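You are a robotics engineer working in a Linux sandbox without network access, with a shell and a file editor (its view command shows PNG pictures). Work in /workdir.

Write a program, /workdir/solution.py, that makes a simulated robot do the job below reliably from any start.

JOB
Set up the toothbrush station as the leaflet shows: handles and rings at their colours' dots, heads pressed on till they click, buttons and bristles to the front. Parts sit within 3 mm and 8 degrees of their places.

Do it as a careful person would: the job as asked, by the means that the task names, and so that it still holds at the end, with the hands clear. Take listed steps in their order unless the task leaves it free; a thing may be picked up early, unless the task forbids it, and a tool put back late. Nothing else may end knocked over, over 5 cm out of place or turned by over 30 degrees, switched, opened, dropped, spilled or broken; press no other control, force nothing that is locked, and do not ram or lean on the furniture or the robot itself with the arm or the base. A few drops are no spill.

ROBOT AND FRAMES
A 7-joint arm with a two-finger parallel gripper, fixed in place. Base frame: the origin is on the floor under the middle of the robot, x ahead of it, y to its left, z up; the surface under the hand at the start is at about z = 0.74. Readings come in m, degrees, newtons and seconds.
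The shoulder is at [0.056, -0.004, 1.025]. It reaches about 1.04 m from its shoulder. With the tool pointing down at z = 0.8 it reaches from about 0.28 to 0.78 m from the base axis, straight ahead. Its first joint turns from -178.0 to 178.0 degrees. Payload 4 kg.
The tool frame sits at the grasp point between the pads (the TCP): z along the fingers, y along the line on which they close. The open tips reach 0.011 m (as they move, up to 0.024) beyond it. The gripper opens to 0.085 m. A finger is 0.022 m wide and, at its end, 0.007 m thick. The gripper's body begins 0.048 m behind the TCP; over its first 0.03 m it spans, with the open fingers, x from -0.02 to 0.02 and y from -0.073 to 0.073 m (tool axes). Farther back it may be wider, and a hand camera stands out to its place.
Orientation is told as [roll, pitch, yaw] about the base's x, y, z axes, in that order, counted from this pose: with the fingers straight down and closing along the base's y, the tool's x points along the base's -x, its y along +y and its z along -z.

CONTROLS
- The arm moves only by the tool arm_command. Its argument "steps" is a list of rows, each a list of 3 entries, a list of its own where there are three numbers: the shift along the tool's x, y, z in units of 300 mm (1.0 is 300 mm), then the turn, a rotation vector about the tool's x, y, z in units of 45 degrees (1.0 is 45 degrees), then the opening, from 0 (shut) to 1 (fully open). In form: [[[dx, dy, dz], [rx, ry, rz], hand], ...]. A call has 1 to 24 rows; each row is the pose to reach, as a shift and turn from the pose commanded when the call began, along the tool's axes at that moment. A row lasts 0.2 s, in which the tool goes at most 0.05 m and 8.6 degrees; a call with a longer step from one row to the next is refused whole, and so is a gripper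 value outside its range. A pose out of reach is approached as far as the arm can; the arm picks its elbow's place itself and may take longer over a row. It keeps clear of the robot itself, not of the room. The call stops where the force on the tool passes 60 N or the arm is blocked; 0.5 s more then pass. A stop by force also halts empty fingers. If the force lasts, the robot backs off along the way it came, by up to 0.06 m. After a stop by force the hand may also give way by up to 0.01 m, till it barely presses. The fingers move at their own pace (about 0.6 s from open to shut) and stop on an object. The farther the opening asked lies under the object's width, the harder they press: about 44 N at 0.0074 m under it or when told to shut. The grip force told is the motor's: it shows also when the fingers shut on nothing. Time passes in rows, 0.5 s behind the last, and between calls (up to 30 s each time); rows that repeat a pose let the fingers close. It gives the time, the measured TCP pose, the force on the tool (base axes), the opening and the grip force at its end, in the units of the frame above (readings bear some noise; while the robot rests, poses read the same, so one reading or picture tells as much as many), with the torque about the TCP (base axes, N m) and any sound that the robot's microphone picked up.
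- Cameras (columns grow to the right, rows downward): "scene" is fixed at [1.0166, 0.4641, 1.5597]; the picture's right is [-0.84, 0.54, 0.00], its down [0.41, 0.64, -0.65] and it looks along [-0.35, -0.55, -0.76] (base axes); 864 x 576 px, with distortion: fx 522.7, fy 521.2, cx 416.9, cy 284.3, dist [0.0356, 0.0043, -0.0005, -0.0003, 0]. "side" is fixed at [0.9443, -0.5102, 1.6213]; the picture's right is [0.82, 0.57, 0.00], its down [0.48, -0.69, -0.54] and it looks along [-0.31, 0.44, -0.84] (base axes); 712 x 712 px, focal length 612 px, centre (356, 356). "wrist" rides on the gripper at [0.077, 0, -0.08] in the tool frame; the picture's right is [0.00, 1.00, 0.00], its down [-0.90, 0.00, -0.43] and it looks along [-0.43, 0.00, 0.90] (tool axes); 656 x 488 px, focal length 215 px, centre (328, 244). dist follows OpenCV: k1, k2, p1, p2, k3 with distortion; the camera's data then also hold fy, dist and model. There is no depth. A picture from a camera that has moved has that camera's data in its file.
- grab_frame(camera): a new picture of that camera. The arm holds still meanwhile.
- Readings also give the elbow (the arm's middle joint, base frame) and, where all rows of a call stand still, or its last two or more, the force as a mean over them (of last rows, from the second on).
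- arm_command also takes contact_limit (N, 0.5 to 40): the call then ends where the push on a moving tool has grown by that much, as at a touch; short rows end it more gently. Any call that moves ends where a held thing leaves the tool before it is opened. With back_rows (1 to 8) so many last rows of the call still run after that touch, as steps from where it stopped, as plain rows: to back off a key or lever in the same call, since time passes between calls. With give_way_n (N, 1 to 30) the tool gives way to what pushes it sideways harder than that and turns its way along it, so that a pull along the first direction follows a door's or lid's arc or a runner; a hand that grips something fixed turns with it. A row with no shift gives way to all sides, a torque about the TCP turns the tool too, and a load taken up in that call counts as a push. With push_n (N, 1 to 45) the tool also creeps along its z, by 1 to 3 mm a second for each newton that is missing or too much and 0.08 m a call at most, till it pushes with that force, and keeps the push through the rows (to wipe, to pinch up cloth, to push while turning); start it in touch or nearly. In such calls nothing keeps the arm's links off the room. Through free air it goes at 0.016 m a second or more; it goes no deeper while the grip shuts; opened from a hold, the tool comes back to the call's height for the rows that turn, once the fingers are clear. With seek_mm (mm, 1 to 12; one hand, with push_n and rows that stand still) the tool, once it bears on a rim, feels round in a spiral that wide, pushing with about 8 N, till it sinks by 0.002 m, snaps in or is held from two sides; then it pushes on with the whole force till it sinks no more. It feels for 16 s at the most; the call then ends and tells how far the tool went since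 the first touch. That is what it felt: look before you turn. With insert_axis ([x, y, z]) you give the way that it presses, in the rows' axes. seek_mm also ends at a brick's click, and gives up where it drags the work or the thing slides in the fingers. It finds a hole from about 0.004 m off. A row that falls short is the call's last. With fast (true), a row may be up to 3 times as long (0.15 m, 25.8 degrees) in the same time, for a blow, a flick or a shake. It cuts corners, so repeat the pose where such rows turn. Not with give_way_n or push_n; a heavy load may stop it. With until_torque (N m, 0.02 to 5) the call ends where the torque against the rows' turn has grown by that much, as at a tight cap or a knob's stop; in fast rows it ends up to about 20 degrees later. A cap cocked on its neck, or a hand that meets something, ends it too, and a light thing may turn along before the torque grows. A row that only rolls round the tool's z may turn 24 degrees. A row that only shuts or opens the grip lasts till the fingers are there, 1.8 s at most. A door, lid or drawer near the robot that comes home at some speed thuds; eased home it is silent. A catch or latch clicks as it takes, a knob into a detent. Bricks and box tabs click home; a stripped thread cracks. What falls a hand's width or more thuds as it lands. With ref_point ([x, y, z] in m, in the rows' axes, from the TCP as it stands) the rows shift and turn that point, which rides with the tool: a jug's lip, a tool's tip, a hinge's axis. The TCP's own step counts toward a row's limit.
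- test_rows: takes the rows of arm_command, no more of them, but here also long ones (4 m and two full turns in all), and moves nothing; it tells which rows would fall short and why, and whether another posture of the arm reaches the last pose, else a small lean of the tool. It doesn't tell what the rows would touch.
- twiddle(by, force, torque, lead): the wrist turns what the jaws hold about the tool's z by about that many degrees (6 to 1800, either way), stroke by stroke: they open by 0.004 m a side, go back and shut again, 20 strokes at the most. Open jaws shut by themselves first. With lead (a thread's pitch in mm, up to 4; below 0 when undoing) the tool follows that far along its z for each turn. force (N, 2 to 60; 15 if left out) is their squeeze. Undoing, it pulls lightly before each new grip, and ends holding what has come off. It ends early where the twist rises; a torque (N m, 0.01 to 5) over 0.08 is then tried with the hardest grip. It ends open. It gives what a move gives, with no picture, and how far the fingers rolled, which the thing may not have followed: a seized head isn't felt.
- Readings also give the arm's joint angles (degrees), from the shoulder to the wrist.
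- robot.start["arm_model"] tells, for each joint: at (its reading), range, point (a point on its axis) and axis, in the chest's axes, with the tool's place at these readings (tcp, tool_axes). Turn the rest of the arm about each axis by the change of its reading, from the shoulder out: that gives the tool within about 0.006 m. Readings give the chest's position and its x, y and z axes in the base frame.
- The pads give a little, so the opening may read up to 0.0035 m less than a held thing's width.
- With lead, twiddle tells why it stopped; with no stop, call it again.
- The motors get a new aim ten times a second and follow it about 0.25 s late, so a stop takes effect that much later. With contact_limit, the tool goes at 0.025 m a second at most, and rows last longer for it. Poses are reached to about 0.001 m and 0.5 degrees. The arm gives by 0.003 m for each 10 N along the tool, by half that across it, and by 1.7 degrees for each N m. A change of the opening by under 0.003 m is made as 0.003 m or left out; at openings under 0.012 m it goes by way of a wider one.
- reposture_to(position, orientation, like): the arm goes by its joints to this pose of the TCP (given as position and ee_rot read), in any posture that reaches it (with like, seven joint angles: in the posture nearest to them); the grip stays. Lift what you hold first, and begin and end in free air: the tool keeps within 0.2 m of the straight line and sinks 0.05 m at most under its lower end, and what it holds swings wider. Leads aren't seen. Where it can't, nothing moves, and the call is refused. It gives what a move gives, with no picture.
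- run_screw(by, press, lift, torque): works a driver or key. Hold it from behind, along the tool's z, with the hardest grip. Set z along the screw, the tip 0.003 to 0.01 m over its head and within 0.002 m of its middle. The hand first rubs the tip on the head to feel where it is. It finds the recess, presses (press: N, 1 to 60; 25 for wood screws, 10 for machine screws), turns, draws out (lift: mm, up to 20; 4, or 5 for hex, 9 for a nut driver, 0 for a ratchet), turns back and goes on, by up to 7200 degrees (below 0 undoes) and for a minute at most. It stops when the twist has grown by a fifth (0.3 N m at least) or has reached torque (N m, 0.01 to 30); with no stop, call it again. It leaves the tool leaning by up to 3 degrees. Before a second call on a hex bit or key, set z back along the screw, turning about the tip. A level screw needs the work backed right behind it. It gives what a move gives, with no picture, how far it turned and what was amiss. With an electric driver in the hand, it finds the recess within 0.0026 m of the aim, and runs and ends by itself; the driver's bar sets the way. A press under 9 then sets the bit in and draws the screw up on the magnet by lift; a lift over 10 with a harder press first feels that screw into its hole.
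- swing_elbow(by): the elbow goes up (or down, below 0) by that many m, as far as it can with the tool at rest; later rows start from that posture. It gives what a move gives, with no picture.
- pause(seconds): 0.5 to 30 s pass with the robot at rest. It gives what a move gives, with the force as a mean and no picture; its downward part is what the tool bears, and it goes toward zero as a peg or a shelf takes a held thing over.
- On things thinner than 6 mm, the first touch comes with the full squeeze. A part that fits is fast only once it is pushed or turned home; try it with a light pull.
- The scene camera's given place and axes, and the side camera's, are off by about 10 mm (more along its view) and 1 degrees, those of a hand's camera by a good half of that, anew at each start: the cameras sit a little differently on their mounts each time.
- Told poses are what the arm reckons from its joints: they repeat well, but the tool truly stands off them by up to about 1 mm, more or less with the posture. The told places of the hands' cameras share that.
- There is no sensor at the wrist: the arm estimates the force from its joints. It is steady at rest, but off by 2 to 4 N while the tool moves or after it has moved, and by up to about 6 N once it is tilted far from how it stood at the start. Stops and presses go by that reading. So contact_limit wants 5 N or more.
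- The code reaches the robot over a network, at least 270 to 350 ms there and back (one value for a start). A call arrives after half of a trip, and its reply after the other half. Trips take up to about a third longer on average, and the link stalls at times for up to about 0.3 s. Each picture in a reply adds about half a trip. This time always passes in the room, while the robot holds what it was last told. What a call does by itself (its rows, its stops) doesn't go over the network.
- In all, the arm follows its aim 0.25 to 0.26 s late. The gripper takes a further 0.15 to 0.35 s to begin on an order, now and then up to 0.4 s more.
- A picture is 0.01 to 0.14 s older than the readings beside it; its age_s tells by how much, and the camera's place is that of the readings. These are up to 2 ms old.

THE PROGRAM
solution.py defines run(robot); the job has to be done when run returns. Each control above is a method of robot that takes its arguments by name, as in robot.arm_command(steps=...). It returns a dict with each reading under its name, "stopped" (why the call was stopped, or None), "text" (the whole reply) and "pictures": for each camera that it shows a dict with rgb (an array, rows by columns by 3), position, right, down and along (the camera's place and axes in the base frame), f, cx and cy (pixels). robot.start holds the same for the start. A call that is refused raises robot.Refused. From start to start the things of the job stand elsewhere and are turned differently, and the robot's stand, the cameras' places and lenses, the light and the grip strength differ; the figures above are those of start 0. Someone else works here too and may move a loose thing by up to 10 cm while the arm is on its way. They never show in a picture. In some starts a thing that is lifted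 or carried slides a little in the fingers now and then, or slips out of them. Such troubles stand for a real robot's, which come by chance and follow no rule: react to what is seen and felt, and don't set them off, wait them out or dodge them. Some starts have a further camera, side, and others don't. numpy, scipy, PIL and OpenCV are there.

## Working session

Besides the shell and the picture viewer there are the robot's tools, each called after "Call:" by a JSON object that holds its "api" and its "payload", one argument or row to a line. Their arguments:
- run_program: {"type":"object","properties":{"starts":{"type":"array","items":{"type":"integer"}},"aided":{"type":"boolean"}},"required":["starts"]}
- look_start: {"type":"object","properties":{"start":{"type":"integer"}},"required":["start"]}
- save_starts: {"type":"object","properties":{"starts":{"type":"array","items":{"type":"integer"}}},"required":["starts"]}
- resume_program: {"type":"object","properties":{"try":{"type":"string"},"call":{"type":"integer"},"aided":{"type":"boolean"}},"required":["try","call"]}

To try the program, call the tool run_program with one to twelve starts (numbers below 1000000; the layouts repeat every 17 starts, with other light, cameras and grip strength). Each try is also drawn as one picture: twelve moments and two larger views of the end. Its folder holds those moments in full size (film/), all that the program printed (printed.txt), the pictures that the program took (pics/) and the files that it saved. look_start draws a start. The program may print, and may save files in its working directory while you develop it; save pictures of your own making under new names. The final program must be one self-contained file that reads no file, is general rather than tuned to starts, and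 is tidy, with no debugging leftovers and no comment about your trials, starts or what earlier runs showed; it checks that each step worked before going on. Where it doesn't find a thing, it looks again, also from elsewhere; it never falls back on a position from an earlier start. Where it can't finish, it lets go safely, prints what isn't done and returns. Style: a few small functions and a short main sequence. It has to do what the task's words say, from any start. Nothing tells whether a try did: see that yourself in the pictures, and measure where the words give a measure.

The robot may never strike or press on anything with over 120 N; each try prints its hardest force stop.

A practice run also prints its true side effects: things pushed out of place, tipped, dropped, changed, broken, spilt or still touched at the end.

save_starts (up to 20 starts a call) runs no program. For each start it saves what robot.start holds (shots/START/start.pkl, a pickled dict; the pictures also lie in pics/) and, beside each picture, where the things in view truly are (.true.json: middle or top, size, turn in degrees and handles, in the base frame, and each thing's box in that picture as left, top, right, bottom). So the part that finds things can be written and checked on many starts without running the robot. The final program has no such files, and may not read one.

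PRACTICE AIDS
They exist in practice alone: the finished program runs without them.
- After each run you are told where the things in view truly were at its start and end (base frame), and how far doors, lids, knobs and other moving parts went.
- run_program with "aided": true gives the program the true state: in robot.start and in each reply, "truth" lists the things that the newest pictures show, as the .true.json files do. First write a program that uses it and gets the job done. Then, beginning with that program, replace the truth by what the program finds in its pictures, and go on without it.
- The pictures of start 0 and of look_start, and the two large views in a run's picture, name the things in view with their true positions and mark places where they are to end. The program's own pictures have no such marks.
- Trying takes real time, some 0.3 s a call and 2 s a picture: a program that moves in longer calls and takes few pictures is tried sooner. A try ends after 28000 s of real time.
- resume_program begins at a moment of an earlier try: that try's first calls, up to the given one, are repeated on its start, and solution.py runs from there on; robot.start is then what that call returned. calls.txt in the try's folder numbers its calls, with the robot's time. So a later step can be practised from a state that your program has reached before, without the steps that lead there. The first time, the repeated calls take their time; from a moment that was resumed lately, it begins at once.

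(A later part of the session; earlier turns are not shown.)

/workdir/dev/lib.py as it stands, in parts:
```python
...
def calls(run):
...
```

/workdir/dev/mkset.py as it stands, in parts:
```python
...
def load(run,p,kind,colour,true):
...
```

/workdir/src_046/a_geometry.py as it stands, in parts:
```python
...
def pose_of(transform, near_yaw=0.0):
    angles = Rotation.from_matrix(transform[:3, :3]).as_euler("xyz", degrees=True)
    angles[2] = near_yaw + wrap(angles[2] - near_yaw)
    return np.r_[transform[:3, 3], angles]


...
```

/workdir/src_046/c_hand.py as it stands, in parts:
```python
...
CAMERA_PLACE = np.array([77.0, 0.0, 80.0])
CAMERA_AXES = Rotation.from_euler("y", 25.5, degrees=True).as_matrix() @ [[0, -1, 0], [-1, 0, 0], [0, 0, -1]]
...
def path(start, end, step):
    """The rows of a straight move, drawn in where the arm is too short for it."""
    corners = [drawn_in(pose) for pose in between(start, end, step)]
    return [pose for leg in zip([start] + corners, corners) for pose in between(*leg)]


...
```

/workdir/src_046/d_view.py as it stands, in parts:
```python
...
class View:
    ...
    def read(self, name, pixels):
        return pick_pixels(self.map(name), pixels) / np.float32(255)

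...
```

```bash
cd /workdir; cat src/b_parts.py src/e_base.py
```

```text
# ---------------------------------------------------------------- the station and its parts

COLOURS = ("teal", "pink", "blue", "yellow")
TABLE_HEIGHT, BASE_HEIGHT, TRAY_HEIGHT, HOLE_DEPTH = 740.0, 28.0, 8.0, 22.0
# In the base's frame: on its top, in the middle of the row of holes, with x to the front.
SLOTS, HOLE_RADIUS, DOT_AHEAD = (-84.0, -28.0, 28.0, 84.0), 19.0, 31.0
FRONT_HOLES = {"timer": (61.0, 56.0, 13.0), "tube": (61.0, -56.0, 14.0)}
BASE_BOX = (-33, -115, -BASE_HEIGHT), (87, 115, 0)
# The leaflet, an A3 sheet, leans back behind the base. Its frame is in the middle of its lower edge.
LEAFLET_STANCE, LEAFLET_HALF_WIDTH = np.array([0, 0, -22.6, 0, -29.6, 0]), 210
LEAFLET_BOX = (-300, -213, -10), (2, 213, 302)


def stem(*heights, radius=2.0, ahead=0.0):
    return np.vstack([circle((ahead, 0, height), radius, 8)[:, :3] for height in heights])


@dataclass(eq=False)
class Shape:
    """What a kind of part looks like and how it is held."""
    profile: tuple  # (height, radius) from foot to top; where it is oval, (height, radius along x, radius along y)
    rims: tuple  # (height, radius, side): visible circles, on a face that looks up (1), down (-1) or on the wall (0)
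    marks: tuple  # (colour map, wanted, points); the map "own" stands for the part's colour
    width: float = 0.0  # between the pads
    grips: tuple = ()  # heights for the fingertips, the best first
    waists: tuple = ()  # heights at which to grip it when it has fallen over
    rests: tuple = (0,)  # tilts from which it settles upright by itself
    turns: tuple = (0,)  # directions of the hand's x from the part's front
    period: float = 0.0  # turns after which it looks the same; 0 if it is round
    level: float = 0.0  # of its foot over the hole's floor, when it is home
    entry: float = HOLE_DEPTH  # how far over its home it meets what takes it
    slack: float = 3.0  # how far over its home a light push may end

    @property
    def height(self):
        return self.profile[-1][0]


SHAPES = {
    "cup": Shape(
        profile=((0, 18.6), (36, 18.6)),
        rims=((0, 18.2, -1), (36, 18.7, 1), (35, 14.9, 1)),
        marks=(("ridge", True, circle((0, 0, 36), 16.5, 16)[:, :3]), ("ridge", False, stem(36, radius=9)),
               ("pale", True, stem(18, radius=12))),
        width=36.3, grips=(23.5,), waists=(26, 18)),
    "handle": Shape(
        profile=((0, 14.2), (105, 13.8), (120, 12.8), (135.4, 10.5), (135.5, 5), (143, 5), (143.1, 2), (162, 2)),
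        rims=((0, 13.6, -1), (135.4, 10.5, 1), (135.5, 5, 0), (143, 5, 1)),
        marks=(("own", True, stem(24, radius=8)), ("own", True, stem(112, radius=8)),
               ("own", False, stem(136, radius=24))),
        width=25.4, grips=(100,), waists=(75, 100, 50), turns=tuple(range(-35, 36, 7)), period=360, level=4, entry=32),
    "ring": Shape(
        profile=((0, 10), (8, 10)),
        rims=((0, 9.8, -1), (8, 10, 1), (7.6, 5.8, 1)),
        marks=(("own", True, stem(4, 8, radius=7.5)), ("own", False, stem(4, radius=15)),
               ("own", False, stem(8, radius=1))),
        width=20.5, grips=(1.2,), waists=(4,), rests=(0, 40, 140, 180), level=139.4, entry=27),
    "head": Shape(
        profile=((0, 7), (18, 7.2), (45, 3.4), (60, 3), (60.1, 7), (73, 7)),
        rims=((0, 6.7, -1),),
        marks=(("bristles", True, stem(66, radius=3, ahead=8)), ("pale", True, stem(8, 24)),
               ("bristles", False, stem(8, 24)), ("pale", True, stem(68, ahead=-2))),
        width=13.3, grips=(48,), waists=(14,), period=360, level=147.5, entry=19, slack=12),
    "timer": Shape(
        profile=((0, 12.3), (84, 12.3)),
        rims=((0, 12, -1), (84, 12.3, 1), (73, 12.3, 0), (12, 12.3, 0)),
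        marks=(("orange", True, stem(80, radius=9)), ("orange", True, stem(4, 80, radius=11)),
               ("orange", False, stem(84, radius=18))),
        width=24.5, grips=(66, 58), waists=(45, 65)),
    "tube": Shape(
        profile=((0, 13.4), (20, 13.5), (53, 12.5, 15), (80, 9, 17.6), (103, 4.6, 19.4), (121, 1, 21.2),
                 (127.6, 1, 21.2)),
        rims=((0, 12.7, -1), (22, 13.4, 0), (37.3, 13, 0), (52.3, 12.5, 0)),
        marks=(("green", True, stem(8, radius=11)), ("green", True, stem(44, radius=11)),
               ("pale", True, stem(80, 112))),
        width=4, grips=(112,), waists=(42, 28), turns=(90,), period=180, slack=8),
    "peg": Shape(
        profile=((0, 4), (6, 4)),
        rims=((6, 4, 1),),
        marks=(("bump", True, stem(6)), ("bump", False, stem(6, radius=8)))),
}
# A fallen ring may hide its bore, a head has to stand out on the table, and only the sand tells a timer's foot.
FALLEN_MARKS = {
    "ring": (("own", True, stem(2, 6, radius=7.5)), ("own", False, stem(4, radius=15)),
             ("own", False, stem(-7, 15, radius=7))),
    "head": (("bump", True, stem(4, 16, radius=3)), ("bump", True, stem(30, 42, 54, radius=1)),
             ("bump", False, stem(10, 44, radius=13)), ("pale", True, stem(8, 24)),
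             ("bristles", True, circle((9, 0, 66.5), 4.8, 8, (1, 2))[:, :3])),
    "timer": (("orange", True, stem(6, radius=7)), ("orange", True, stem(78, radius=7)),
              ("pale", False, stem(20)), ("pale", True, stem(56, 64))),
}
BRISTLE_FRAME = np.array([0, 0, 66.5, 0, 90, 0])
BRISTLE_DISC = ((-4, 5.8), (0, 6.6), (11.6, 6)), ((-4, 5.5, -1), (4.2, 6.2, 0), (11.6, 5.7, 1))
BORE = 5.9
PANEL, BUTTON = (13.5, 5.4, 49.7, 105.4), ((15.2, 0, 94.4), 3.9)
CIRCLE = np.linspace(0, 2 * np.pi, 128, endpoint=False)


@dataclass(eq=False)
class Part:
    kind: str
    colour: str
    pose: np.ndarray
    seat: np.ndarray = None  # where it belongs, once it has been put there

    @property
    def shape(self):
        return SHAPES[self.kind]

    @property
    def name(self):
        return self.kind, self.colour

    @property
    def middle(self):
        return to_world(self.pose, [0, 0, self.shape.height / 2])

    @property
    def stands(self):
        return lean(self.pose) < 1

    def __str__(self):
        return f"{self.colour} {self.kind}".strip()


def section(profile, heights):
    """A body's radii along x and y at the heights."""
    levels, radii = [row[0] for row in profile], np.array([(row[1], row[-1]) for row in profile])
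    return np.stack([np.interp(heights, levels, column) for column in radii.T], -1)


def body_outline(profile, rims, eye, top=np.inf):
    """The edges of a round or oval body, as seen from the eye, up to the given height."""
    def surface(heights, angles):
        """Points, tangents along and round the body, and how far the wall there faces the eye."""
        spoke = np.stack([np.cos(angles), np.sin(angles)], -1)
        radii, ones = section(profile, heights), np.ones(np.broadcast(heights, angles).shape)
        points = np.dstack([radii * spoke, heights * ones])
        along = np.dstack([(section(profile, heights + 0.01) - radii) / 0.01 * spoke, ones])
        around = unit(np.dstack([radii * spoke[..., ::-1] * [-1, 1], 0 * ones]))
        return points, along, around, (unit(np.cross(around, along)) * unit(eye - points)).sum(-1)

    low, high = profile[0][0], min(profile[-1][0], top)
    points, along, _, facing = surface(np.linspace(low, high, 8 + int((high - low) / 4))[1:-1, None], CIRCLE[None])
    grazed = (facing * np.roll(facing, 1, 1) < 0) & (facing.max(1, keepdims=True) > 0.05)
    rows = [np.c_[points[grazed], along[grazed]]]
    for height, radius, side in rims:
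        points, _, around, facing = (value[0] for value in surface(np.array([[height]]), CIRCLE[None, ::4]))
        scale = np.r_[[radius / section(profile, height)[0]] * 2, 1]
        shown = ((eye[2] - height) * side > 0) | ((scale[0] > 0.9) & (facing > 0))
        rows.append(np.c_[points * scale, around][shown])
    return np.vstack(rows)


def part_outline(kind, eye):
    """A part's visible edges in its own frame, as rows of points and tangents."""
    shape = SHAPES[kind]
    rows = [body_outline(shape.profile, shape.rims, eye, {"head": 56, "tube": 115}.get(kind, np.inf))]
    if kind == "handle" and eye[0] > 0.5 * np.hypot(*eye[:2]):
        ahead, half, low, high = PANEL
        rows += [line((ahead, y, low), (ahead, y, high)) for y in (-half, half)]
        rows += [line((ahead + 0.7, -half, z), (ahead + 0.7, half, z), 4) for z in (low, high)]
        rows.append(circle(*BUTTON, 12, (1, 2)))
    if kind == "head":
        disc = body_outline(*BRISTLE_DISC, to_local(BRISTLE_FRAME, eye))
        rows.append(np.c_[to_world(BRISTLE_FRAME, disc[:, :3]), disc[:, 3:] @ matrix(BRISTLE_FRAME)[:3, :3].T])
    if kind == "ring":
        bore = circle((0, 0, 0.4), BORE, 24)
        rows.append(bore[np.hypot(*(bore[:, :2] + (eye[:2] - bore[:, :2]) * 6 / eye[2]).T) < BORE])
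    if kind == "tube":
        height, thick, wide = shape.profile[-1]
        rows.append(line((-thick * np.sign(eye[0]), -wide, height), (-thick * np.sign(eye[0]), wide, height), 20))
    return np.vstack(rows)


@lru_cache(None)
def surface_points(kind):
    outlines = [part_outline(kind, eye)[:, :3] for eye in circle((0, 0, 200), 300, 5)[:, :3]]
    return np.vstack(outlines + [[0, 0, SHAPES[kind].height]])


def skin(part):
    return to_world(part.pose, surface_points(part.kind))


def resting(kind, pose):
    """The pose, raised until the part's lowest point is at the height that its foot was given."""
    return raised(pose, pose[2] - skin(Part(kind, "", pose))[:, 2].min())


# ---------------------------------------------------------------- finding the base

DOTS = [circle((DOT_AHEAD, y, 0), 7, 20) for y in SLOTS]
BASE_OUTLINE = np.vstack([circle((0, y, 0), HOLE_RADIUS) for y in SLOTS] + DOTS
                         + [circle((x, y, 0), radius) for x, y, radius in FRONT_HOLES.values()])


def fit_base(views, base, free, reaches):
    """Fits the wrist camera's mount (values 0 to 5) and the base's pose (6 to 11) to views of the base."""
    def project(values, view, points):
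        view.set_mount(values[:6])
        return view.project(to_world(values[6:], points))

    values, share = fit_edges(views, np.r_[views[0].mount, base], free, lambda *_: BASE_OUTLINE, project, reaches)
    for view in views:
        view.set_mount(values[:6])
    return values[6:], share


def find_base(view):
    """The base's rough pose, from pairs of its holes and then its whole outline, or None."""
    sweep = Sweep([view], upright([0, 0, TABLE_HEIGHT + BASE_HEIGHT]), (-100, 1000), (-900, 900))
    marks = [("edges", True, circle(0, HOLE_RADIUS)[:, :3]), ("edges", False, circle(0, HOLE_RADIUS + 7)[:, :3])]
    holes = [pose[:3] for _, pose in islice(sweep.peaks(marks, [np.zeros(6)], 0.2, 15), 16)]
    guesses = [chain(upright((start + end) / 2, wrap(bearing(end - start) - 90)), upright([0, -(low + high) / 2, 0]))
               for (start, end), (low, high) in product(permutations(holes, 2), combinations(SLOTS, 2))
               if abs(apart(start, end) / (high - low) - 1) < 0.08]
    guesses.sort(key=lambda pose: -view.sample("edges", to_world(pose, BASE_OUTLINE[:, :3])).mean())
    pose, share = best_fit(fit_base([view], pose, range(6, 12), (4, 3, 2, 1.5, 1.5)) for pose in guesses[:24])
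    note("find_base", share)
    return upright(np.r_[pose[:2], sweep.frame[2]], pose[5]) if share > 0.8 else None


def read_dots(views, base):
    """The colour of each slot's dot."""
    spots = to_world(base, [circle((DOT_AHEAD, y, 0), 2.5, 8)[:, :3] for y in SLOTS])
    scores = np.mean([[view.sample(colour, spots).mean(1) for colour in COLOURS] for view in views], 0).T
    return [COLOURS[index] for index in linear_sum_assignment(-scores)[1]]


def find_leaflet(views, base):
    """The leaflet's pose, and the share of its edges found."""
    def project(values, view, points):
        return view.project(to_world(values, points))

    corners = [(0, side * LEAFLET_HALF_WIDTH, height) for side, height in ((-1, 170), (-1, 0), (1, 0), (1, 170))]
    edges = [line(start, end, 24) for start, end in zip(corners, corners[1:])]
    marks = [("edges", True, edge[:, :3]) for edge in edges]
    stances = [LEAFLET_STANCE + spin(turn) for turn in range(-8, 9)]
    peaks = islice(Sweep(views, base, (-280, -40), (-460, 460)).peaks(marks, stances, 0, 8), 8)
    return best_fit(fit_edges(views, pose, (0, 1, 5), lambda *_: np.vstack(edges), project, (4, 3, 2, 1.5))
                    for _, pose in peaks)
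```

```bash
cd /workdir; cat runs/046_start624/pics/006_wrist.json; grep -n "CAMERA_" src/*.py | head; python3 dev/pic.py 4 - 0.6 046_start624:2,10,11,12,13,14,15,16,17,18,19,20; cat src/c_hand.py
```

```text
{"position": [0.5164, -0.4286, 1.2477], "right": [-0.6939, -0.7201, -0.003], "down": [-0.651, 0.6255, 0.4301], "along": [-0.3078, 0.3004, -0.9028], "f": 214.8, "cx": 328.0, "cy": 244.0, "age_s": 0.036}src/c_hand.py:5:CAMERA_PLACE = np.array([77.0, 0.0, 80.0])
src/c_hand.py:6:CAMERA_AXES = Rotation.from_euler("y", 25.5, degrees=True).as_matrix() @ [[0, -1, 0], [-1, 0, 0], [0, 0, -1]]
src/d_view.py:16:            self.told[:3, :3] = self.told[:3, :3] @ CAMERA_AXES.T
src/d_view.py:25:            self.camera = self.told @ matrix(mount + np.r_[CAMERA_PLACE, 0, 0, 0])
src/d_view.py:26:            self.camera[:3, :3] = self.camera[:3, :3] @ CAMERA_AXES
# ---------------------------------------------------------------- the hand and the arm

FULL_OPENING, WIDE_OPENING, SLIT, TAKING_PLAY, PUTTING_PLAY = 85, 60, 2, 13.0, 9.0
TOOL_TO_HAND = np.diag([1.0, -1.0, -1.0])
CAMERA_PLACE = np.array([77.0, 0.0, 80.0])
CAMERA_AXES = Rotation.from_euler("y", 25.5, degrees=True).as_matrix() @ [[0, -1, 0], [-1, 0, 0], [0, 0, -1]]
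UPPER_ARM, FOREARM, HAND_LENGTH = 421.0, 314.0, 309.5
WRIST_REACH, WRIST_BEND = 712.0, (12.0, 108.0)
SHOULDER, SAFE_HEIGHT = np.array([60.0, 0.0, 1025.0]), 1190.0


def finger_pivot(opening):
    """Where a finger hinges on its inner link: (y, z) in the hand's frame."""
    out = opening / 2 + 7.5
    return np.array([out, 77.1 - np.sqrt(57.5 ** 2 - (out - 13.2) ** 2)])


def tip_height(opening):
    return finger_pivot(opening)[1] - 44.2


@lru_cache(None)
def hand_balls(opening):
    """The hand as balls (x, y, z, radius) in its own frame."""
    pivot = finger_pivot(opening)
    crank = np.arcsin(37 / 57.5) - np.arcsin((pivot[0] - 13.2) / 57.5) - 0.13
    knuckle = np.array([30.6 + 31.8 * np.cos(crank), 83.1 - 31.8 * np.sin(crank)])
    bars = [(pivot - [3.8, 41], pivot - [3.8, 10], 3.8, 12), (pivot + [3, -29], pivot + [3, 0], 4, 12),
            (pivot + [3, -10], pivot + [18, 6.5], 6, 14), (pivot + [18, 6.5], knuckle, 6, 14),
            (pivot, (13.2, 77.1), 6, 20)]
    balls = [(x, side * y, z, radius) for start, end, radius, half in bars for side in (1, -1)
             for y, z in np.linspace(start, end, 2 + int(apart(start, end) / 7.5))
             for x in np.linspace(radius - half, half - radius, half // 4)]
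    balls += [(x, y, 60 + abs(y) / 3, 12) for x in (-8, 8) for y in (-24, -8, 8, 24)]
    balls += [(0, y, 80, 21) for y in (-25, 0, 25)] + [(0, 0, z, 40) for z in (108, 135)]
    balls += [(0, 0, z, 47) for z in range(175, 320, 35)] + [(58, y, 152, 21) for y in (-30, 0, 30)]
    balls += [(-42, y, z, 12) for y in (-7, 7) for z in (84, 98, 112)] + [(84, 0, 93, 20), (58, 0, 112, 12)]
    return np.array(balls)


def fits_in_hand(points, opening):
    """Whether points, given in the hand's frame, stay clear of the palm and the fingers' inner links."""
    x, y, z = np.abs(points[:, 0]), np.abs(points[:, 1]), points[:, 2]
    out, height = finger_pivot(opening)
    room = np.interp(z, (height, 77.1), (out, 13.2)) - 6
    return not np.any((x < 21) & (z > 46.5) | (x < 20) & (z > height - 6) & (y > room) | (x < 42) & (z > 68))


def wrist_of(pose):
    return to_world(pose, [0, 0, HAND_LENGTH]) - SHOULDER


def outward(point):
    return bearing(point[:3] - SHOULDER)


def reachable(pose):
    """Whether the arm gets there with its elbow up and room left in its joints."""
    wrist = wrist_of(pose)
    span = np.linalg.norm(wrist)
    if span > WRIST_REACH + 0.1 or abs(pose[5] - outward(pose)) > 140:
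        return False
    along = (span ** 2 + UPPER_ARM ** 2 - FOREARM ** 2) / (2 * span)
    up = unit(np.array([0, 0, 1]) - wrist * wrist[2] / span ** 2)
    forearm = unit(wrist / span * along + up * np.sqrt(max(UPPER_ARM ** 2 - along ** 2, 0)) - wrist)
    axes, side = matrix(pose)[:3, :3], unit(np.cross([0, 0, 1], wrist))
    x, y, z = forearm @ axes
    twist = np.arctan2(axes[:, 2] @ side, axes[:, 2] @ np.cross(side, forearm))
    twist, bend, roll = np.degrees([twist, np.arccos(np.clip(z, -1, 1)), np.arctan2(y, -x)])
    return abs(twist) < 100 and WRIST_BEND[0] < bend < WRIST_BEND[1] and abs(roll) < 155


def drawn_in(pose):
    """The pose, moved level toward the shoulder as far as the arm's length demands."""
    wrist = wrist_of(pose)
    excess = max(np.hypot(*wrist[:2]) - np.sqrt(WRIST_REACH ** 2 - wrist[2] ** 2), 0)
    return pose - np.r_[unit(wrist[:2]) * excess, 0, 0, 0, 0]


def between(start, end, step=45.0, turn=7.5):
    """Evenly spaced poses after start, up to end."""
    change = end - start
    count = max(np.linalg.norm(change[:3]) / step, np.abs(change[3:]).sum() / turn, 1)
    return list(np.linspace(start, end, int(np.ceil(count)) + 1)[1:])


def path(start, end, step):
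    """The rows of a straight move, drawn in where the arm is too short for it."""
    corners = [drawn_in(pose) for pose in between(start, end, step)]
    return [pose for leg in zip([start] + corners, corners) for pose in between(*leg)]


class Arm:
    """Moves the hand through poses, and keeps the last readings."""

    def __init__(self, robot):
        self.robot, self.opening = robot, robot.start["grip_width"] * 1000
        self.read(robot.start, outward(np.multiply(robot.start["position"], 1000)) + robot.start["joint angles"][6])

    def read(self, reply, near_yaw):
        roll, pitch, yaw = reply["ee_rot"]
        self.pose = np.r_[np.multiply(reply["position"], 1000), -roll, -pitch, near_yaw + wrap(yaw - 180 - near_yaw)]
        self.width, self.reply = reply["grip_width"] * 1000, reply

    def command(self, control, near_yaw, **arguments):
        try:
            self.read(control(**arguments), near_yaw)
        except self.robot.Refused as refusal:
            raise Trouble(f"the robot refuses ({refusal})") from refusal

    def is_empty(self):
        """Whether the fingers have shut on nothing."""
        return self.opening == 0 and self.width < 0.6

    def follow(self, poses, **options):
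        """Runs the poses as rows; returns why the arm stopped short, or None."""
        for first in range(0, len(poses), 24):
            steps = [np.linalg.inv(matrix(self.pose)) @ matrix(pose) for pose in poses[first:first + 24]]
            rows = [[(TOOL_TO_HAND @ step[:3, 3] / 300).tolist(),
                     (TOOL_TO_HAND @ Rotation.from_matrix(step[:3, :3]).as_rotvec(degrees=True) / 45).tolist(),
                     float(np.clip(self.opening / FULL_OPENING, 0, 1))] for step in steps]
            self.command(self.robot.arm_command, poses[first + len(rows) - 1][5], steps=rows, **options)
            if self.is_empty():
                raise Trouble("the fingers are empty")
            if self.reply["stopped"]:
                return self.reply["stopped"]
        return None

    def move(self, *corners, step=38.0):
        """Goes in straight lines from corner to corner, as far out as the arm's length allows."""
        for corner in corners:
            for _ in range(3):
                poses = path(self.pose, corner, step)
                stopped = self.follow(poses + poses[-1:])
                if stopped:
                    raise Trouble(f"the arm stopped on its way ({stopped})")
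                if np.abs(self.pose - poses[-1]).max() < 4:
                    break
            else:
                raise Trouble("the arm does not get there")

    def align(self, pose):
        """Goes to a nearby pose, correcting until the readings agree with it."""
        for _ in range(5):
            self.move(pose, step=12)
            if apart(pose, self.pose) < 0.3:
                return

    def rise(self, height, step=38.0):
        self.move(raised(self.pose, height - self.pose[2]), step=step)

    def withdraw(self):
        """Goes up clear of everything, with the hand coming upright. Near its joints' limits it may fall short."""
        with suppress(Trouble):
            self.move(upright(np.r_[self.pose[:2], SAFE_HEIGHT], self.pose[5]))
        if self.pose[2] < SAFE_HEIGHT - 70:
            raise Trouble("the hand does not get clear")

    def lower(self, height, step=5.0, force=7):
        """Goes straight down to the height, or until it pushes on something with that force."""
        self.follow(between(self.pose, raised(self.pose, height - self.pose[2]), step), contact_limit=force)

    def grip(self, opening):
        self.opening = min(opening, FULL_OPENING)
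        self.follow([self.pose])

    def settle(self):
        self.command(self.robot.pause, self.pose[5], seconds=1.0)

    def unfold(self, pose):
        """Goes by the joints to the pose, into the posture with the elbow up."""
        self.command(self.robot.reposture_to, pose[5], position=(pose[:3] / 1000).tolist(),
                     orientation=[0.0, 0.0, float(wrap(pose[5] + 180))],
                     like=[float(outward(pose)), 25, 0, 65, 0, 90, 0])
```

View /workdir/v/a.png

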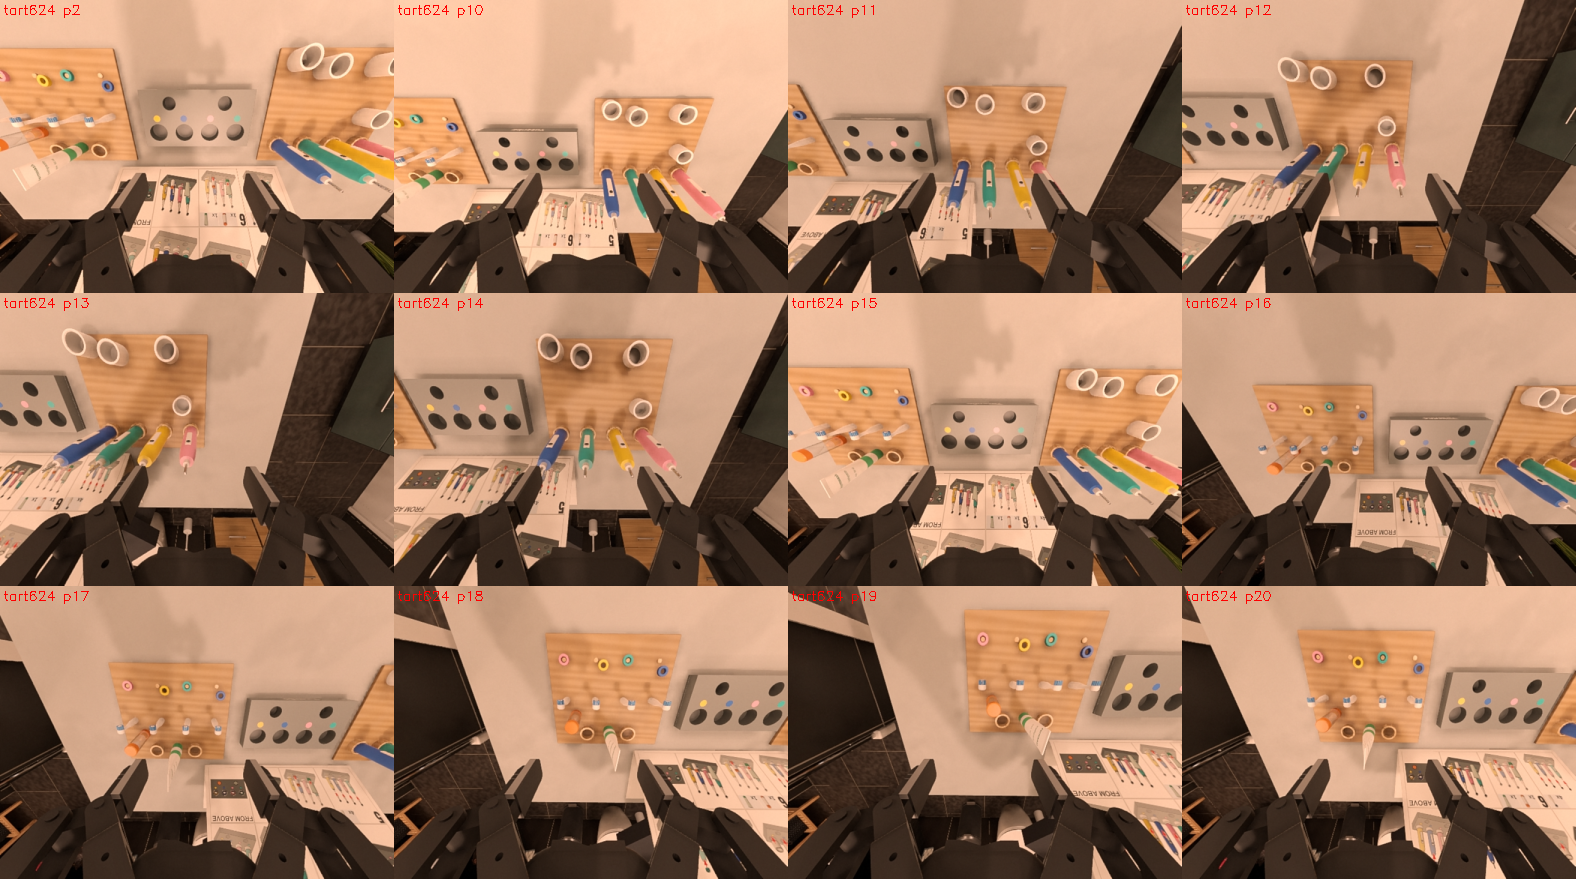

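```bash
cd /workdir; cat > dev/fin.py <<'E'
# views from a final-build run (no log.pkl)
def pic_files(run):
    return [f for f in sorted(glob.glob(f'{run}/pics/*_wrist.png'),key=lambda f:int(f.split('/')[-1].split('_')[0])) if '/000_' not in f]
def picture_of(f):
    p=json.load(open(f[:-4]+'.json')); p['rgb']=cv2.imread(f)[:,:,::-1].copy(); return p
def hand_of(p):
    R=Rotation.from_matrix(np.c_[p['right'],p['down'],p['along']]).as_matrix()@CAMERA_AXES.T
    T=np.eye(4); T[:3,:3]=R; T[:3,3]=np.multiply(p['position'],1000)-R@CAMERA_PLACE
    return pose_of(T,0)
E
cat > dev/t_wb.py <<'E'
exec(open('/workdir/dev/lib.py').read()); exec(open('/workdir/dev/fin.py').read())
def note(*a): pass
fs=pic_files('/workdir/runs/046_start624')
for i in list(range(0,24))+list(range(24,len(fs),40)):
    im=cv2.GaussianBlur(picture_of(fs[i])['rgb'].astype('f4')/255,(0,0),0.6)
    px=im[::4,::4].reshape(-1,3); high=px.max(1); br=high>0.6*np.percentile(high,95)
    grey=px[br&(high-px.min(1)<0.24*high)]
    fing=np.median(im[440:480,280:380].reshape(-1,3),0)
    m=np.median(px[br],0)
    print(i+1,len(grey),br.sum(),np.median(grey,0).round(2) if len(grey) else None,'bright median',m.round(2),(m/m[1]).round(2),'palm',fing.round(3),(fing/fing[1]).round(2))
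E
python3 dev/t_wb.py
```

```text
1 32 11538 [0.64 0.6  0.56] bright median [0.87 0.68 0.57] [1.27 1.   0.83] palm [0.188 0.132 0.094] [1.43 1.   0.72]
2 128 14980 [0.82 0.75 0.7 ] bright median [0.92 0.69 0.57] [1.33 1.   0.82] palm [0.217 0.156 0.114] [1.39 1.   0.73]
3 16 13604 [0.61 0.6  0.53] bright median [0.84 0.66 0.55] [1.27 1.   0.83] palm [0.198 0.137 0.095] [1.45 1.   0.7 ]
4 107 14931 [0.72 0.68 0.69] bright median [0.93 0.71 0.59] [1.31 1.   0.82] palm [0.254 0.184 0.138] [1.38 1.   0.75]
5 48 13929 [0.69 0.59 0.55] bright median [0.89 0.71 0.58] [1.27 1.   0.82] palm [0.192 0.133 0.091] [1.45 1.   0.69]
6 59 14284 [0.63 0.6  0.57] bright median [0.85 0.65 0.53] [1.31 1.   0.82] palm [0.209 0.149 0.109] [1.4  1.   0.73]
7 58 14679 [0.59 0.57 0.55] bright median [0.81 0.6  0.48] [1.34 1.   0.79] palm [0.193 0.139 0.101] [1.39 1.   0.73]
8 63 15228 [0.63 0.61 0.56] bright median [0.88 0.66 0.55] [1.32 1.   0.82] palm [0.243 0.176 0.133] [1.38 1.   0.75]
9 61 13340 [0.6  0.55 0.57] bright median [0.83 0.62 0.49] [1.34 1.   0.79] palm [0.179 0.129 0.093] [1.38 1.   0.72]
10 92 14807 [0.93 0.85 0.73] bright median [0.98 0.77 0.64] [1.27 1.   0.83] palm [0.219 0.158 0.117] [1.38 1.   0.74]
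11 31 13682 [0.58 0.57 0.53] bright median [0.86 0.67 0.56] [1.28 1.   0.83] palm [0.193 0.137 0.101] [1.4  1.   0.73]
12 23 11707 [0.62 0.55 0.58] bright median [0.84 0.67 0.55] [1.27 1.   0.83] palm [0.203 0.145 0.105] [1.4  1.   0.73]
13 34 10923 [0.59 0.55 0.55] bright median [0.83 0.65 0.54] [1.28 1.   0.83] palm [0.2   0.142 0.103] [1.41 1.   0.73]
14 42 12976 [0.57 0.58 0.54] bright median [0.82 0.64 0.53] [1.28 1.   0.83] palm [0.187 0.132 0.097] [1.42 1.   0.73]
15 104 15057 [0.72 0.65 0.63] bright median [0.91 0.7  0.58] [1.3  1.   0.82] palm [0.211 0.151 0.111] [1.4  1.   0.73]
16 54 14321 [0.58 0.55 0.53] bright median [0.83 0.65 0.54] [1.27 1.   0.83] palm [0.188 0.133 0.096] [1.42 1.   0.72]
17 44 13580 [0.59 0.58 0.54] bright median [0.84 0.66 0.54] [1.27 1.   0.82] palm [0.194 0.137 0.1  ] [1.42 1.   0.73]
18 48 11917 [0.62 0.6  0.57] bright median [0.87 0.67 0.55] [1.29 1.   0.82] palm [0.21  0.149 0.108] [1.41 1.   0.73]
19 39 11018 [0.58 0.57 0.57] bright median [0.85 0.63 0.5 ] [1.35 1.   0.8 ] palm [0.207 0.147 0.107] [1.41 1.   0.73]
20 49 12985 [0.6  0.59 0.6 ] bright median [0.88 0.69 0.57] [1.27 1.   0.82] palm [0.211 0.15  0.11 ] [1.41 1.   0.73]
21 49 15035 [0.61 0.55 0.54] bright median [0.86 0.68 0.56] [1.27 1.   0.83] palm [0.19  0.136 0.099] [1.4  1.   0.73]
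22 44 14065 [0.65 0.61 0.55] bright median [0.91 0.71 0.59] [1.28 1.   0.83] palm [0.206 0.148 0.109] [1.39 1.   0.74]
23 21 12328 [0.58 0.54 0.55] bright median [0.79 0.62 0.51] [1.28 1.   0.83] palm [0.182 0.129 0.094] [1.41 1.   0.73]
24 23 11490 [0.61 0.59 0.55] bright median [0.83 0.65 0.54] [1.27 1.   0.83] palm [0.199 0.142 0.103] [1.41 1.   0.72]
25 55 13758 [0.68 0.67 0.6 ] bright median [0.92 0.72 0.6 ] [1.28 1.   0.83] palm [0.212 0.152 0.112] [1.4  1.   0.74]
65 31 11556 [0.62 0.57 0.57] bright median [0.86 0.68 0.56] [1.27 1.   0.83] palm [0.208 0.149 0.108] [1.4  1.   0.73]
105 63 11045 [0.72 0.67 0.67] bright median [0.94 0.7  0.56] [1.35 1.   0.8 ] palm [0.234 0.167 0.123] [1.4  1.   0.74]
145 71 14949 [0.66 0.62 0.57] bright median [0.87 0.66 0.54] [1.33 1.   0.82] palm [0.2   0.142 0.104] [1.41 1.   0.73]
185 32 14915 [0.54 0.58 0.57] bright median [0.8  0.6  0.49] [1.34 1.   0.81] palm [0.197 0.138 0.099] [1.43 1.   0.72]
225 32 11051 [0.6  0.54 0.53] bright median [0.83 0.65 0.53] [1.28 1.   0.82] palm [0.199 0.141 0.102] [1.41 1.   0.72]
265 56 13081 [0.67 0.63 0.62] bright median [0.89 0.7  0.58] [1.27 1.   0.82] palm [0.213 0.152 0.111] [1.41 1.   0.73]
305 59 14240 [0.66 0.61 0.58] bright median [0.88 0.69 0.57] [1.27 1.   0.83] palm [0.202 0.144 0.105] [1.4  1.   0.73]
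345 97 14706 [0.7  0.69 0.61] bright median [0.89 0.66 0.54] [1.35 1.   0.81] palm [0.187 0.131 0.093] [1.43 1.   0.72]
385 38 11808 [0.71 0.65 0.66] bright median [0.9  0.69 0.56] [1.31 1.   0.82] palm [0.217 0.155 0.113] [1.41 1.   0.73]
425 5 10620 [0.6  0.56 0.48] bright median [0.82 0.62 0.5 ] [1.32 1.   0.82] palm [0.194 0.136 0.097] [1.42 1.   0.72]
465 44 13242 [0.66 0.62 0.61] bright median [0.9  0.7  0.58] [1.28 1.   0.82] palm [0.213 0.151 0.109] [1.41 1.   0.72]
505 45 14485 [0.65 0.63 0.58] bright median [0.93 0.73 0.6 ] [1.27 1.   0.83] palm [0.214 0.153 0.113] [1.4  1.   0.74]
545 40 12383 [0.63 0.6  0.58] bright median [0.87 0.68 0.56] [1.28 1.   0.83] palm [0.204 0.145 0.106] [1.41 1.   0.73]
585 27 11076 [0.61 0.57 0.56] bright median [0.84 0.62 0.49] [1.36 1.   0.8 ] palm [0.202 0.143 0.103] [1.41 1.   0.72]
625 69 15077 [0.64 0.61 0.61] bright median [0.9  0.68 0.56] [1.32 1.   0.82] palm [0.209 0.148 0.108] [1.41 1.   0.73]
665 45 13584 [0.64 0.59 0.59] bright median [0.92 0.71 0.59] [1.29 1.   0.83] palm [0.207 0.149 0.109] [1.4  1.   0.74]
705 35 11914 [0.63 0.57 0.57] bright median [0.83 0.64 0.52] [1.3  1.   0.82] palm [0.197 0.139 0.101] [1.42 1.   0.72]
```

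```bash
cd /workdir; cat > dev/t_wb2.py <<'E'
exec(open('/workdir/dev/lib.py').read()); exec(open('/workdir/dev/fin.py').read())
def note(*a): pass
seen={}
for d in sorted(glob.glob('/workdir/runs/*_start*')):
    s=int(d.split('start')[-1]); fs=pic_files(d)
    if s not in seen and len(fs)>25 and os.path.exists(d+'/calls.txt'): seen[s]=fs
rows=[]
for s,fs in sorted(seen.items()):
    T=[];P=[]
    for f in fs[9:20:2]:
        im=cv2.imread(f)[:,:,::-1].astype('f4')/255
        T.append(np.median(im[0:60,200:450].reshape(-1,3),0)); P.append(np.median(im[455:485,280:380].reshape(-1,3),0))
    T=np.array(T);P=np.array(P); t=np.median(T,0); p=np.median(P,0)
    rows.append(np.r_[s,t,p])
rows=np.array(rows); np.save('/workdir/dev/wb.npy',rows)
for r in rows[np.argsort(rows[:,1]/rows[:,3])]:
    t,p=r[1:4],r[4:7]; print(int(r[0]),t.round(2),(t/t[1])[[0,2]].round(2),'sat',round(1-t.min()/t.max(),2),p.round(3),(p/p[1])[[0,2]].round(2))
E
python3 dev/t_wb2.py | awk 'NR<=12 || NR%6==0 || NR>=78'
```

```text
415 [0.8  0.85 0.86] [0.93 1.01] sat 0.08 [0.178 0.186 0.182] [0.96 0.98]
606 [0.59 0.62 0.59] [0.96 0.96] sat 0.04 [0.116 0.118 0.106] [0.98 0.9 ]
110 [0.81 0.82 0.79] [0.99 0.96] sat 0.04 [0.153 0.147 0.135] [1.04 0.92]
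214 [0.51 0.51 0.49] [0.99 0.96] sat 0.04 [0.118 0.116 0.106] [1.02 0.92]
313 [0.69 0.69 0.67] [1.01 0.97] sat 0.03 [0.131 0.125 0.118] [1.05 0.94]
501 [0.64 0.65 0.62] [0.99 0.95] sat 0.05 [0.127 0.124 0.112] [1.03 0.9 ]
408 [0.66 0.65 0.64] [1.02 0.97] sat 0.04 [0.139 0.129 0.122] [1.08 0.94]
407 [0.7  0.69 0.66] [1.01 0.96] sat 0.05 [0.157 0.145 0.135] [1.08 0.93]
16 [0.66 0.65 0.62] [1.   0.95] sat 0.05 [0.125 0.12  0.106] [1.05 0.89]
5 [0.55 0.55 0.52] [1.   0.95] sat 0.06 [0.106 0.104 0.092] [1.02 0.89]
218 [0.65 0.64 0.61] [1.01 0.95] sat 0.06 [0.124 0.118 0.108] [1.05 0.92]
613 [0.66 0.64 0.62] [1.02 0.96] sat 0.06 [0.118 0.112 0.104] [1.05 0.93]
410 [0.62 0.61 0.57] [1.   0.93] sat 0.07 [0.11  0.106 0.094] [1.04 0.89]
216 [0.67 0.64 0.61] [1.04 0.95] sat 0.08 [0.118 0.108 0.098] [1.09 0.91]
403 [0.68 0.67 0.62] [1.02 0.93] sat 0.09 [0.139 0.129 0.114] [1.08 0.88]
502 [0.6  0.58 0.55] [1.04 0.94] sat 0.1 [0.129 0.112 0.096] [1.16 0.86]
602 [0.67 0.65 0.6 ] [1.03 0.93] sat 0.1 [0.129 0.118 0.1  ] [1.1  0.85]
506 [0.71 0.68 0.63] [1.03 0.93] sat 0.11 [0.135 0.125 0.108] [1.08 0.86]
616 [0.85 0.8  0.75] [1.05 0.93] sat 0.12 [0.178 0.161 0.141] [1.11 0.88]
619 [0.5  0.47 0.44] [1.05 0.92] sat 0.12 [0.09  0.08  0.069] [1.12 0.85]
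12 [0.59 0.57 0.52] [1.04 0.91] sat 0.13 [0.118 0.106 0.09 ] [1.11 0.85]
605 [0.55 0.53 0.48] [1.04 0.9 ] sat 0.13 [0.088 0.078 0.063] [1.12 0.8 ]
10 [0.65 0.61 0.55] [1.06 0.91] sat 0.15 [0.139 0.118 0.094] [1.18 0.8 ]
622 [0.69 0.66 0.59] [1.06 0.9 ] sat 0.15 [0.165 0.147 0.122] [1.12 0.83]
219 [0.68 0.64 0.58] [1.07 0.91] sat 0.15 [0.131 0.116 0.098] [1.14 0.85]
600 [0.68 0.65 0.58] [1.05 0.89] sat 0.15 [0.135 0.12  0.096] [1.13 0.8 ]
618 [0.71 0.67 0.6 ] [1.06 0.9 ] sat 0.15 [0.153 0.135 0.112] [1.13 0.83]
3 [0.63 0.58 0.53] [1.09 0.92] sat 0.15 [0.124 0.106 0.088] [1.17 0.83]
11 [0.55 0.52 0.46] [1.06 0.89] sat 0.15 [0.086 0.076 0.063] [1.13 0.82]
212 [0.71 0.66 0.6 ] [1.08 0.91] sat 0.16 [0.151 0.131 0.108] [1.15 0.82]
505 [0.63 0.58 0.53] [1.08 0.91] sat 0.16 [0.127 0.108 0.092] [1.18 0.85]
104 [0.77 0.74 0.65] [1.05 0.88] sat 0.16 [0.153 0.137 0.112] [1.11 0.81]
405 [0.6  0.57 0.5 ] [1.05 0.88] sat 0.16 [0.118 0.104 0.084] [1.13 0.81]
368 [0.58 0.53 0.48] [1.09 0.91] sat 0.16 [0.106 0.09  0.075] [1.17 0.83]
9 [0.58 0.54 0.49] [1.08 0.91] sat 0.16 [0.12  0.104 0.086] [1.15 0.83]
610 [0.79 0.74 0.65] [1.07 0.89] sat 0.17 [0.153 0.137 0.11 ] [1.11 0.8 ]
621 [0.66 0.61 0.55] [1.09 0.9 ] sat 0.18 [0.167 0.135 0.11 ] [1.23 0.81]
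625 [0.65 0.6  0.54] [1.09 0.89] sat 0.18 [0.139 0.114 0.092] [1.22 0.81]
500 [0.62 0.57 0.5 ] [1.08 0.88] sat 0.18 [0.114 0.102 0.082] [1.12 0.81]
107 [0.75 0.7  0.61] [1.07 0.87] sat 0.19 [0.163 0.139 0.112] [1.17 0.8 ]
306 [0.75 0.67 0.59] [1.11 0.88] sat 0.21 [0.133 0.108 0.084] [1.24 0.78]
624 [0.87 0.7  0.58] [1.25 0.83] sat 0.34 [0.208 0.147 0.108] [1.41 0.73]
1 [0.58 0.5  0.37] [1.15 0.75] sat 0.35 [0.112 0.096 0.078] [1.16 0.82]
```

```bash
cd /workdir; cat dev/t_light.py; cat dev/ed.py; cat dev/build.sh; cat dev/runset.sh; cat dev/t_check.py; du -sh shots runs; df -h . | tail -1
```

```text
exec(open('/workdir/dev/lib.py').read())
rows=[]
for d in glob.glob('/workdir/shots/*'):
    s=int(d.split('/')[-1]); st=pickle.load(open(d+'/start.pkl','rb'))
    im=st['pictures']['wrist']['rgb'].astype('f4')/255
    px=im[::2,::2].reshape(-1,3); high=px.max(1)
    grey=px[(high>0.6*np.percentile(high,95))&(high-px.min(1)<0.24*high)]
    g=np.median(grey,0); clip=(high>0.985).mean()
    gray=cv2.cvtColor(im,cv2.COLOR_RGB2GRAY)
    noise=np.median(np.abs(cv2.Laplacian(gray,-1)))*255
    sharp=np.percentile(np.abs(cv2.Laplacian(gray,-1)),99.5)*255
    rows.append((s,*g,clip,noise,sharp,len(st['pictures'])))
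rows=np.array(rows); np.save('/workdir/dev/light.npy',rows)
for name,key in (('clip',rows[:,4]),('level',rows[:,2]),('cast',rows[:,1]/rows[:,3]),('noise',rows[:,5]),('sharp',rows[:,6])):
    o=np.argsort(key); print(name,'low',[(int(rows[i,0]),round(key[i],2)) for i in o[:6]],'\n   high',[(int(rows[i,0]),round(key[i],2)) for i in o[-8:]],'median',np.median(key).round(2), '217:',key[rows[:,0]==217])
print(Counter(rows[:,7]))
def sub(f,a,b):
    f='/workdir/src/'+f+'.py' if '/' not in f else f
    s=open(f).read(); assert s.count(a)==1,(f,a,s.count(a)); open(f,'w').write(s.replace(a,b))
#!/bin/bash
# usage: build.sh final | build.sh [extra files...]
cd /workdir
if [ "$1" = final ]; then cat src/[a-z]_*.py | grep -v '^\s*note(' > solution.py
else cat src/[a-z]_*.py "$@" dev/hook.py > solution.py; fi
python3 -m py_compile solution.py && wc -l solution.py; python3 -m pyflakes solution.py 2>/dev/null | head
(python3 mkset.py $(seq 0 2 26) > o1.txt 2>&1 &  python3 mkset.py $(seq 1 2 26) > o2.txt 2>&1; wait); sort -n o1.txt o2.txt | sed 's/array//; s/\.\([], ]\)/\1/g; s/  */ /g'
exec(open('/workdir/dev/lib.py').read())
import re
def note(*a): pass
for d in sorted(d for r in sys.argv[2:] for d in glob.glob(f'/workdir/runs/{r}_*'))[int(sys.argv[1])::2]:
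    try: mount,base=mount_of(d)
    except Exception: continue
    cur=None; items=[]; n=0
    class B: pass
    b=B(); b.base=base; b.colours=COLOURS; steps=leaflet_steps(b)
    for l in open(d+'/log.txt'):
        m=re.match(r'c(\d+) p(\d+) +(\w+) ?(.*)',l)
        if m and m[3]=='check' and n<18:
            items.append((int(m[2]),steps[n],np.array(re.search(r'\[(.*)\]',m[4])[1].split(),float),float(m[4].split()[-1]))); n+=1
    out=[]
    V=wrist_views(d,mount,only=[i[0]-1 for i in items])
    for p,w,err,sh in items:
        part,share=fit_standing([V[p-1]],w); e=part.pose-w.seat; e[5]=wrap(e[5],w.shape.period or 360)
        if np.abs(e-err)[:2].max()>0.7 or abs(e[5]-err[5])>2.5 or abs(e[5])>4.5 or np.hypot(*e[:2])>2.4: out.append(f'p{p} {w} {err[[0,1,5]]} {sh} -> {e[[0,1,5]].round(1)} {share:.2f}')
    print(d[-12:],*out,sep='\n   ',flush=True)
662M	shots
7.7G	runs
/dev/vda        252G   10G   72G  13% /
```

Call:
{"api": "save_starts", "payload": {
  "starts": [700,701,702,703,704,705,706,707,708,709,710,711,712,713,714,715,716,717,718,719]
}}

```text
shots/700: start.pkl, pics/000_scene.true.json, pics/000_wrist.true.json, pics/000_side.true.json
shots/701: start.pkl, pics/000_scene.true.json, pics/000_wrist.true.json, pics/000_side.true.json
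shots/702: start.pkl, pics/000_scene.true.json, pics/000_wrist.true.json, pics/000_side.true.json
shots/703: start.pkl, pics/000_scene.true.json, pics/000_wrist.true.json, pics/000_side.true.json
shots/704: start.pkl, pics/000_scene.true.json, pics/000_wrist.true.json, pics/000_side.true.json
shots/705: start.pkl, pics/000_scene.true.json, pics/000_wrist.true.json, pics/000_side.true.json
shots/706: start.pkl, pics/000_scene.true.json, pics/000_wrist.true.json, pics/000_side.true.json
shots/707: start.pkl, pics/000_scene.true.json, pics/000_wrist.true.json, pics/000_side.true.json
shots/708: start.pkl, pics/000_scene.true.json, pics/000_wrist.true.json, pics/000_side.true.json
shots/709: start.pkl, pics/000_scene.true.json, pics/000_wrist.true.json, pics/000_side.true.json
shots/710: start.pkl, pics/000_scene.true.json, pics/000_wrist.true.json, pics/000_side.true.json
shots/711: start.pkl, pics/000_scene.true.json, pics/000_wrist.true.json, pics/000_side.true.json
shots/712: start.pkl, pics/000_scene.true.json, pics/000_wrist.true.json, pics/000_side.true.json
shots/713: start.pkl, pics/000_scene.true.json, pics/000_wrist.true.json, pics/000_side.true.json
shots/714: start.pkl, pics/000_scene.true.json, pics/000_wrist.true.json, pics/000_side.true.json
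shots/715: start.pkl, pics/000_scene.true.json, pics/000_wrist.true.json, pics/000_side.true.json
shots/716: start.pkl, pics/000_scene.true.json, pics/000_wrist.true.json, pics/000_side.true.json
shots/717: start.pkl, pics/000_scene.true.json, pics/000_wrist.true.json, pics/000_side.true.json
shots/718: start.pkl, pics/000_scene.true.json, pics/000_wrist.true.json, pics/000_side.true.json
shots/719: start.pkl, pics/000_scene.true.json, pics/000_wrist.true.json, pics/000_side.true.json
```

Call:
{"api": "save_starts", "payload": {
  "starts": [720,721,722,723,724,725,726,727,728,729,730,731,732,733,734,735,736,737,738,739]
}}

```text
shots/720: start.pkl, pics/000_scene.true.json, pics/000_wrist.true.json, pics/000_side.true.json
shots/721: start.pkl, pics/000_scene.true.json, pics/000_wrist.true.json, pics/000_side.true.json
shots/722: start.pkl, pics/000_scene.true.json, pics/000_wrist.true.json, pics/000_side.true.json
shots/723: start.pkl, pics/000_scene.true.json, pics/000_wrist.true.json, pics/000_side.true.json
shots/724: start.pkl, pics/000_scene.true.json, pics/000_wrist.true.json, pics/000_side.true.json
shots/725: start.pkl, pics/000_scene.true.json, pics/000_wrist.true.json, pics/000_side.true.json
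shots/726: start.pkl, pics/000_scene.true.json, pics/000_wrist.true.json, pics/000_side.true.json
shots/727: start.pkl, pics/000_scene.true.json, pics/000_wrist.true.json, pics/000_side.true.json
shots/728: start.pkl, pics/000_scene.true.json, pics/000_wrist.true.json, pics/000_side.true.json
shots/729: start.pkl, pics/000_scene.true.json, pics/000_wrist.true.json, pics/000_side.true.json
shots/730: start.pkl, pics/000_scene.true.json, pics/000_wrist.true.json, pics/000_side.true.json
shots/731: start.pkl, pics/000_scene.true.json, pics/000_wrist.true.json, pics/000_side.true.json
shots/732: start.pkl, pics/000_scene.true.json, pics/000_wrist.true.json, pics/000_side.true.json
shots/733: start.pkl, pics/000_scene.true.json, pics/000_wrist.true.json, pics/000_side.true.json
shots/734: start.pkl, pics/000_scene.true.json, pics/000_wrist.true.json, pics/000_side.true.json
shots/735: start.pkl, pics/000_scene.true.json, pics/000_wrist.true.json, pics/000_side.true.json
shots/736: start.pkl, pics/000_scene.true.json, pics/000_wrist.true.json, pics/000_side.true.json
shots/737: start.pkl, pics/000_scene.true.json, pics/000_wrist.true.json, pics/000_side.true.json
shots/738: start.pkl, pics/000_scene.true.json, pics/000_wrist.true.json, pics/000_side.true.json
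shots/739: start.pkl, pics/000_scene.true.json, pics/000_wrist.true.json, pics/000_side.true.json
```

Call:
{"api": "save_starts", "payload": {
  "starts": [740,741,742,743,744,745,746,747,748,749,750,751,752,753,754,755,756,757,758,759]
}}

```text
shots/740: start.pkl, pics/000_scene.true.json, pics/000_wrist.true.json, pics/000_side.true.json
shots/741: start.pkl, pics/000_scene.true.json, pics/000_wrist.true.json, pics/000_side.true.json
shots/742: start.pkl, pics/000_scene.true.json, pics/000_wrist.true.json, pics/000_side.true.json
shots/743: start.pkl, pics/000_scene.true.json, pics/000_wrist.true.json, pics/000_side.true.json
shots/744: start.pkl, pics/000_scene.true.json, pics/000_wrist.true.json, pics/000_side.true.json
shots/745: start.pkl, pics/000_scene.true.json, pics/000_wrist.true.json, pics/000_side.true.json
shots/746: start.pkl, pics/000_scene.true.json, pics/000_wrist.true.json, pics/000_side.true.json
shots/747: start.pkl, pics/000_scene.true.json, pics/000_wrist.true.json, pics/000_side.true.json
shots/748: start.pkl, pics/000_scene.true.json, pics/000_wrist.true.json, pics/000_side.true.json
shots/749: start.pkl, pics/000_scene.true.json, pics/000_wrist.true.json, pics/000_side.true.json
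shots/750: start.pkl, pics/000_scene.true.json, pics/000_wrist.true.json, pics/000_side.true.json
shots/751: start.pkl, pics/000_scene.true.json, pics/000_wrist.true.json, pics/000_side.true.json
shots/752: start.pkl, pics/000_scene.true.json, pics/000_wrist.true.json, pics/000_side.true.json
shots/753: start.pkl, pics/000_scene.true.json, pics/000_wrist.true.json, pics/000_side.true.json
shots/754: start.pkl, pics/000_scene.true.json, pics/000_wrist.true.json, pics/000_side.true.json
shots/755: start.pkl, pics/000_scene.true.json, pics/000_wrist.true.json, pics/000_side.true.json
shots/756: start.pkl, pics/000_scene.true.json, pics/000_wrist.true.json, pics/000_side.true.json
shots/757: start.pkl, pics/000_scene.true.json, pics/000_wrist.true.json, pics/000_side.true.json
shots/758: start.pkl, pics/000_scene.true.json, pics/000_wrist.true.json, pics/000_side.true.json
shots/759: start.pkl, pics/000_scene.true.json, pics/000_wrist.true.json, pics/000_side.true.json
```

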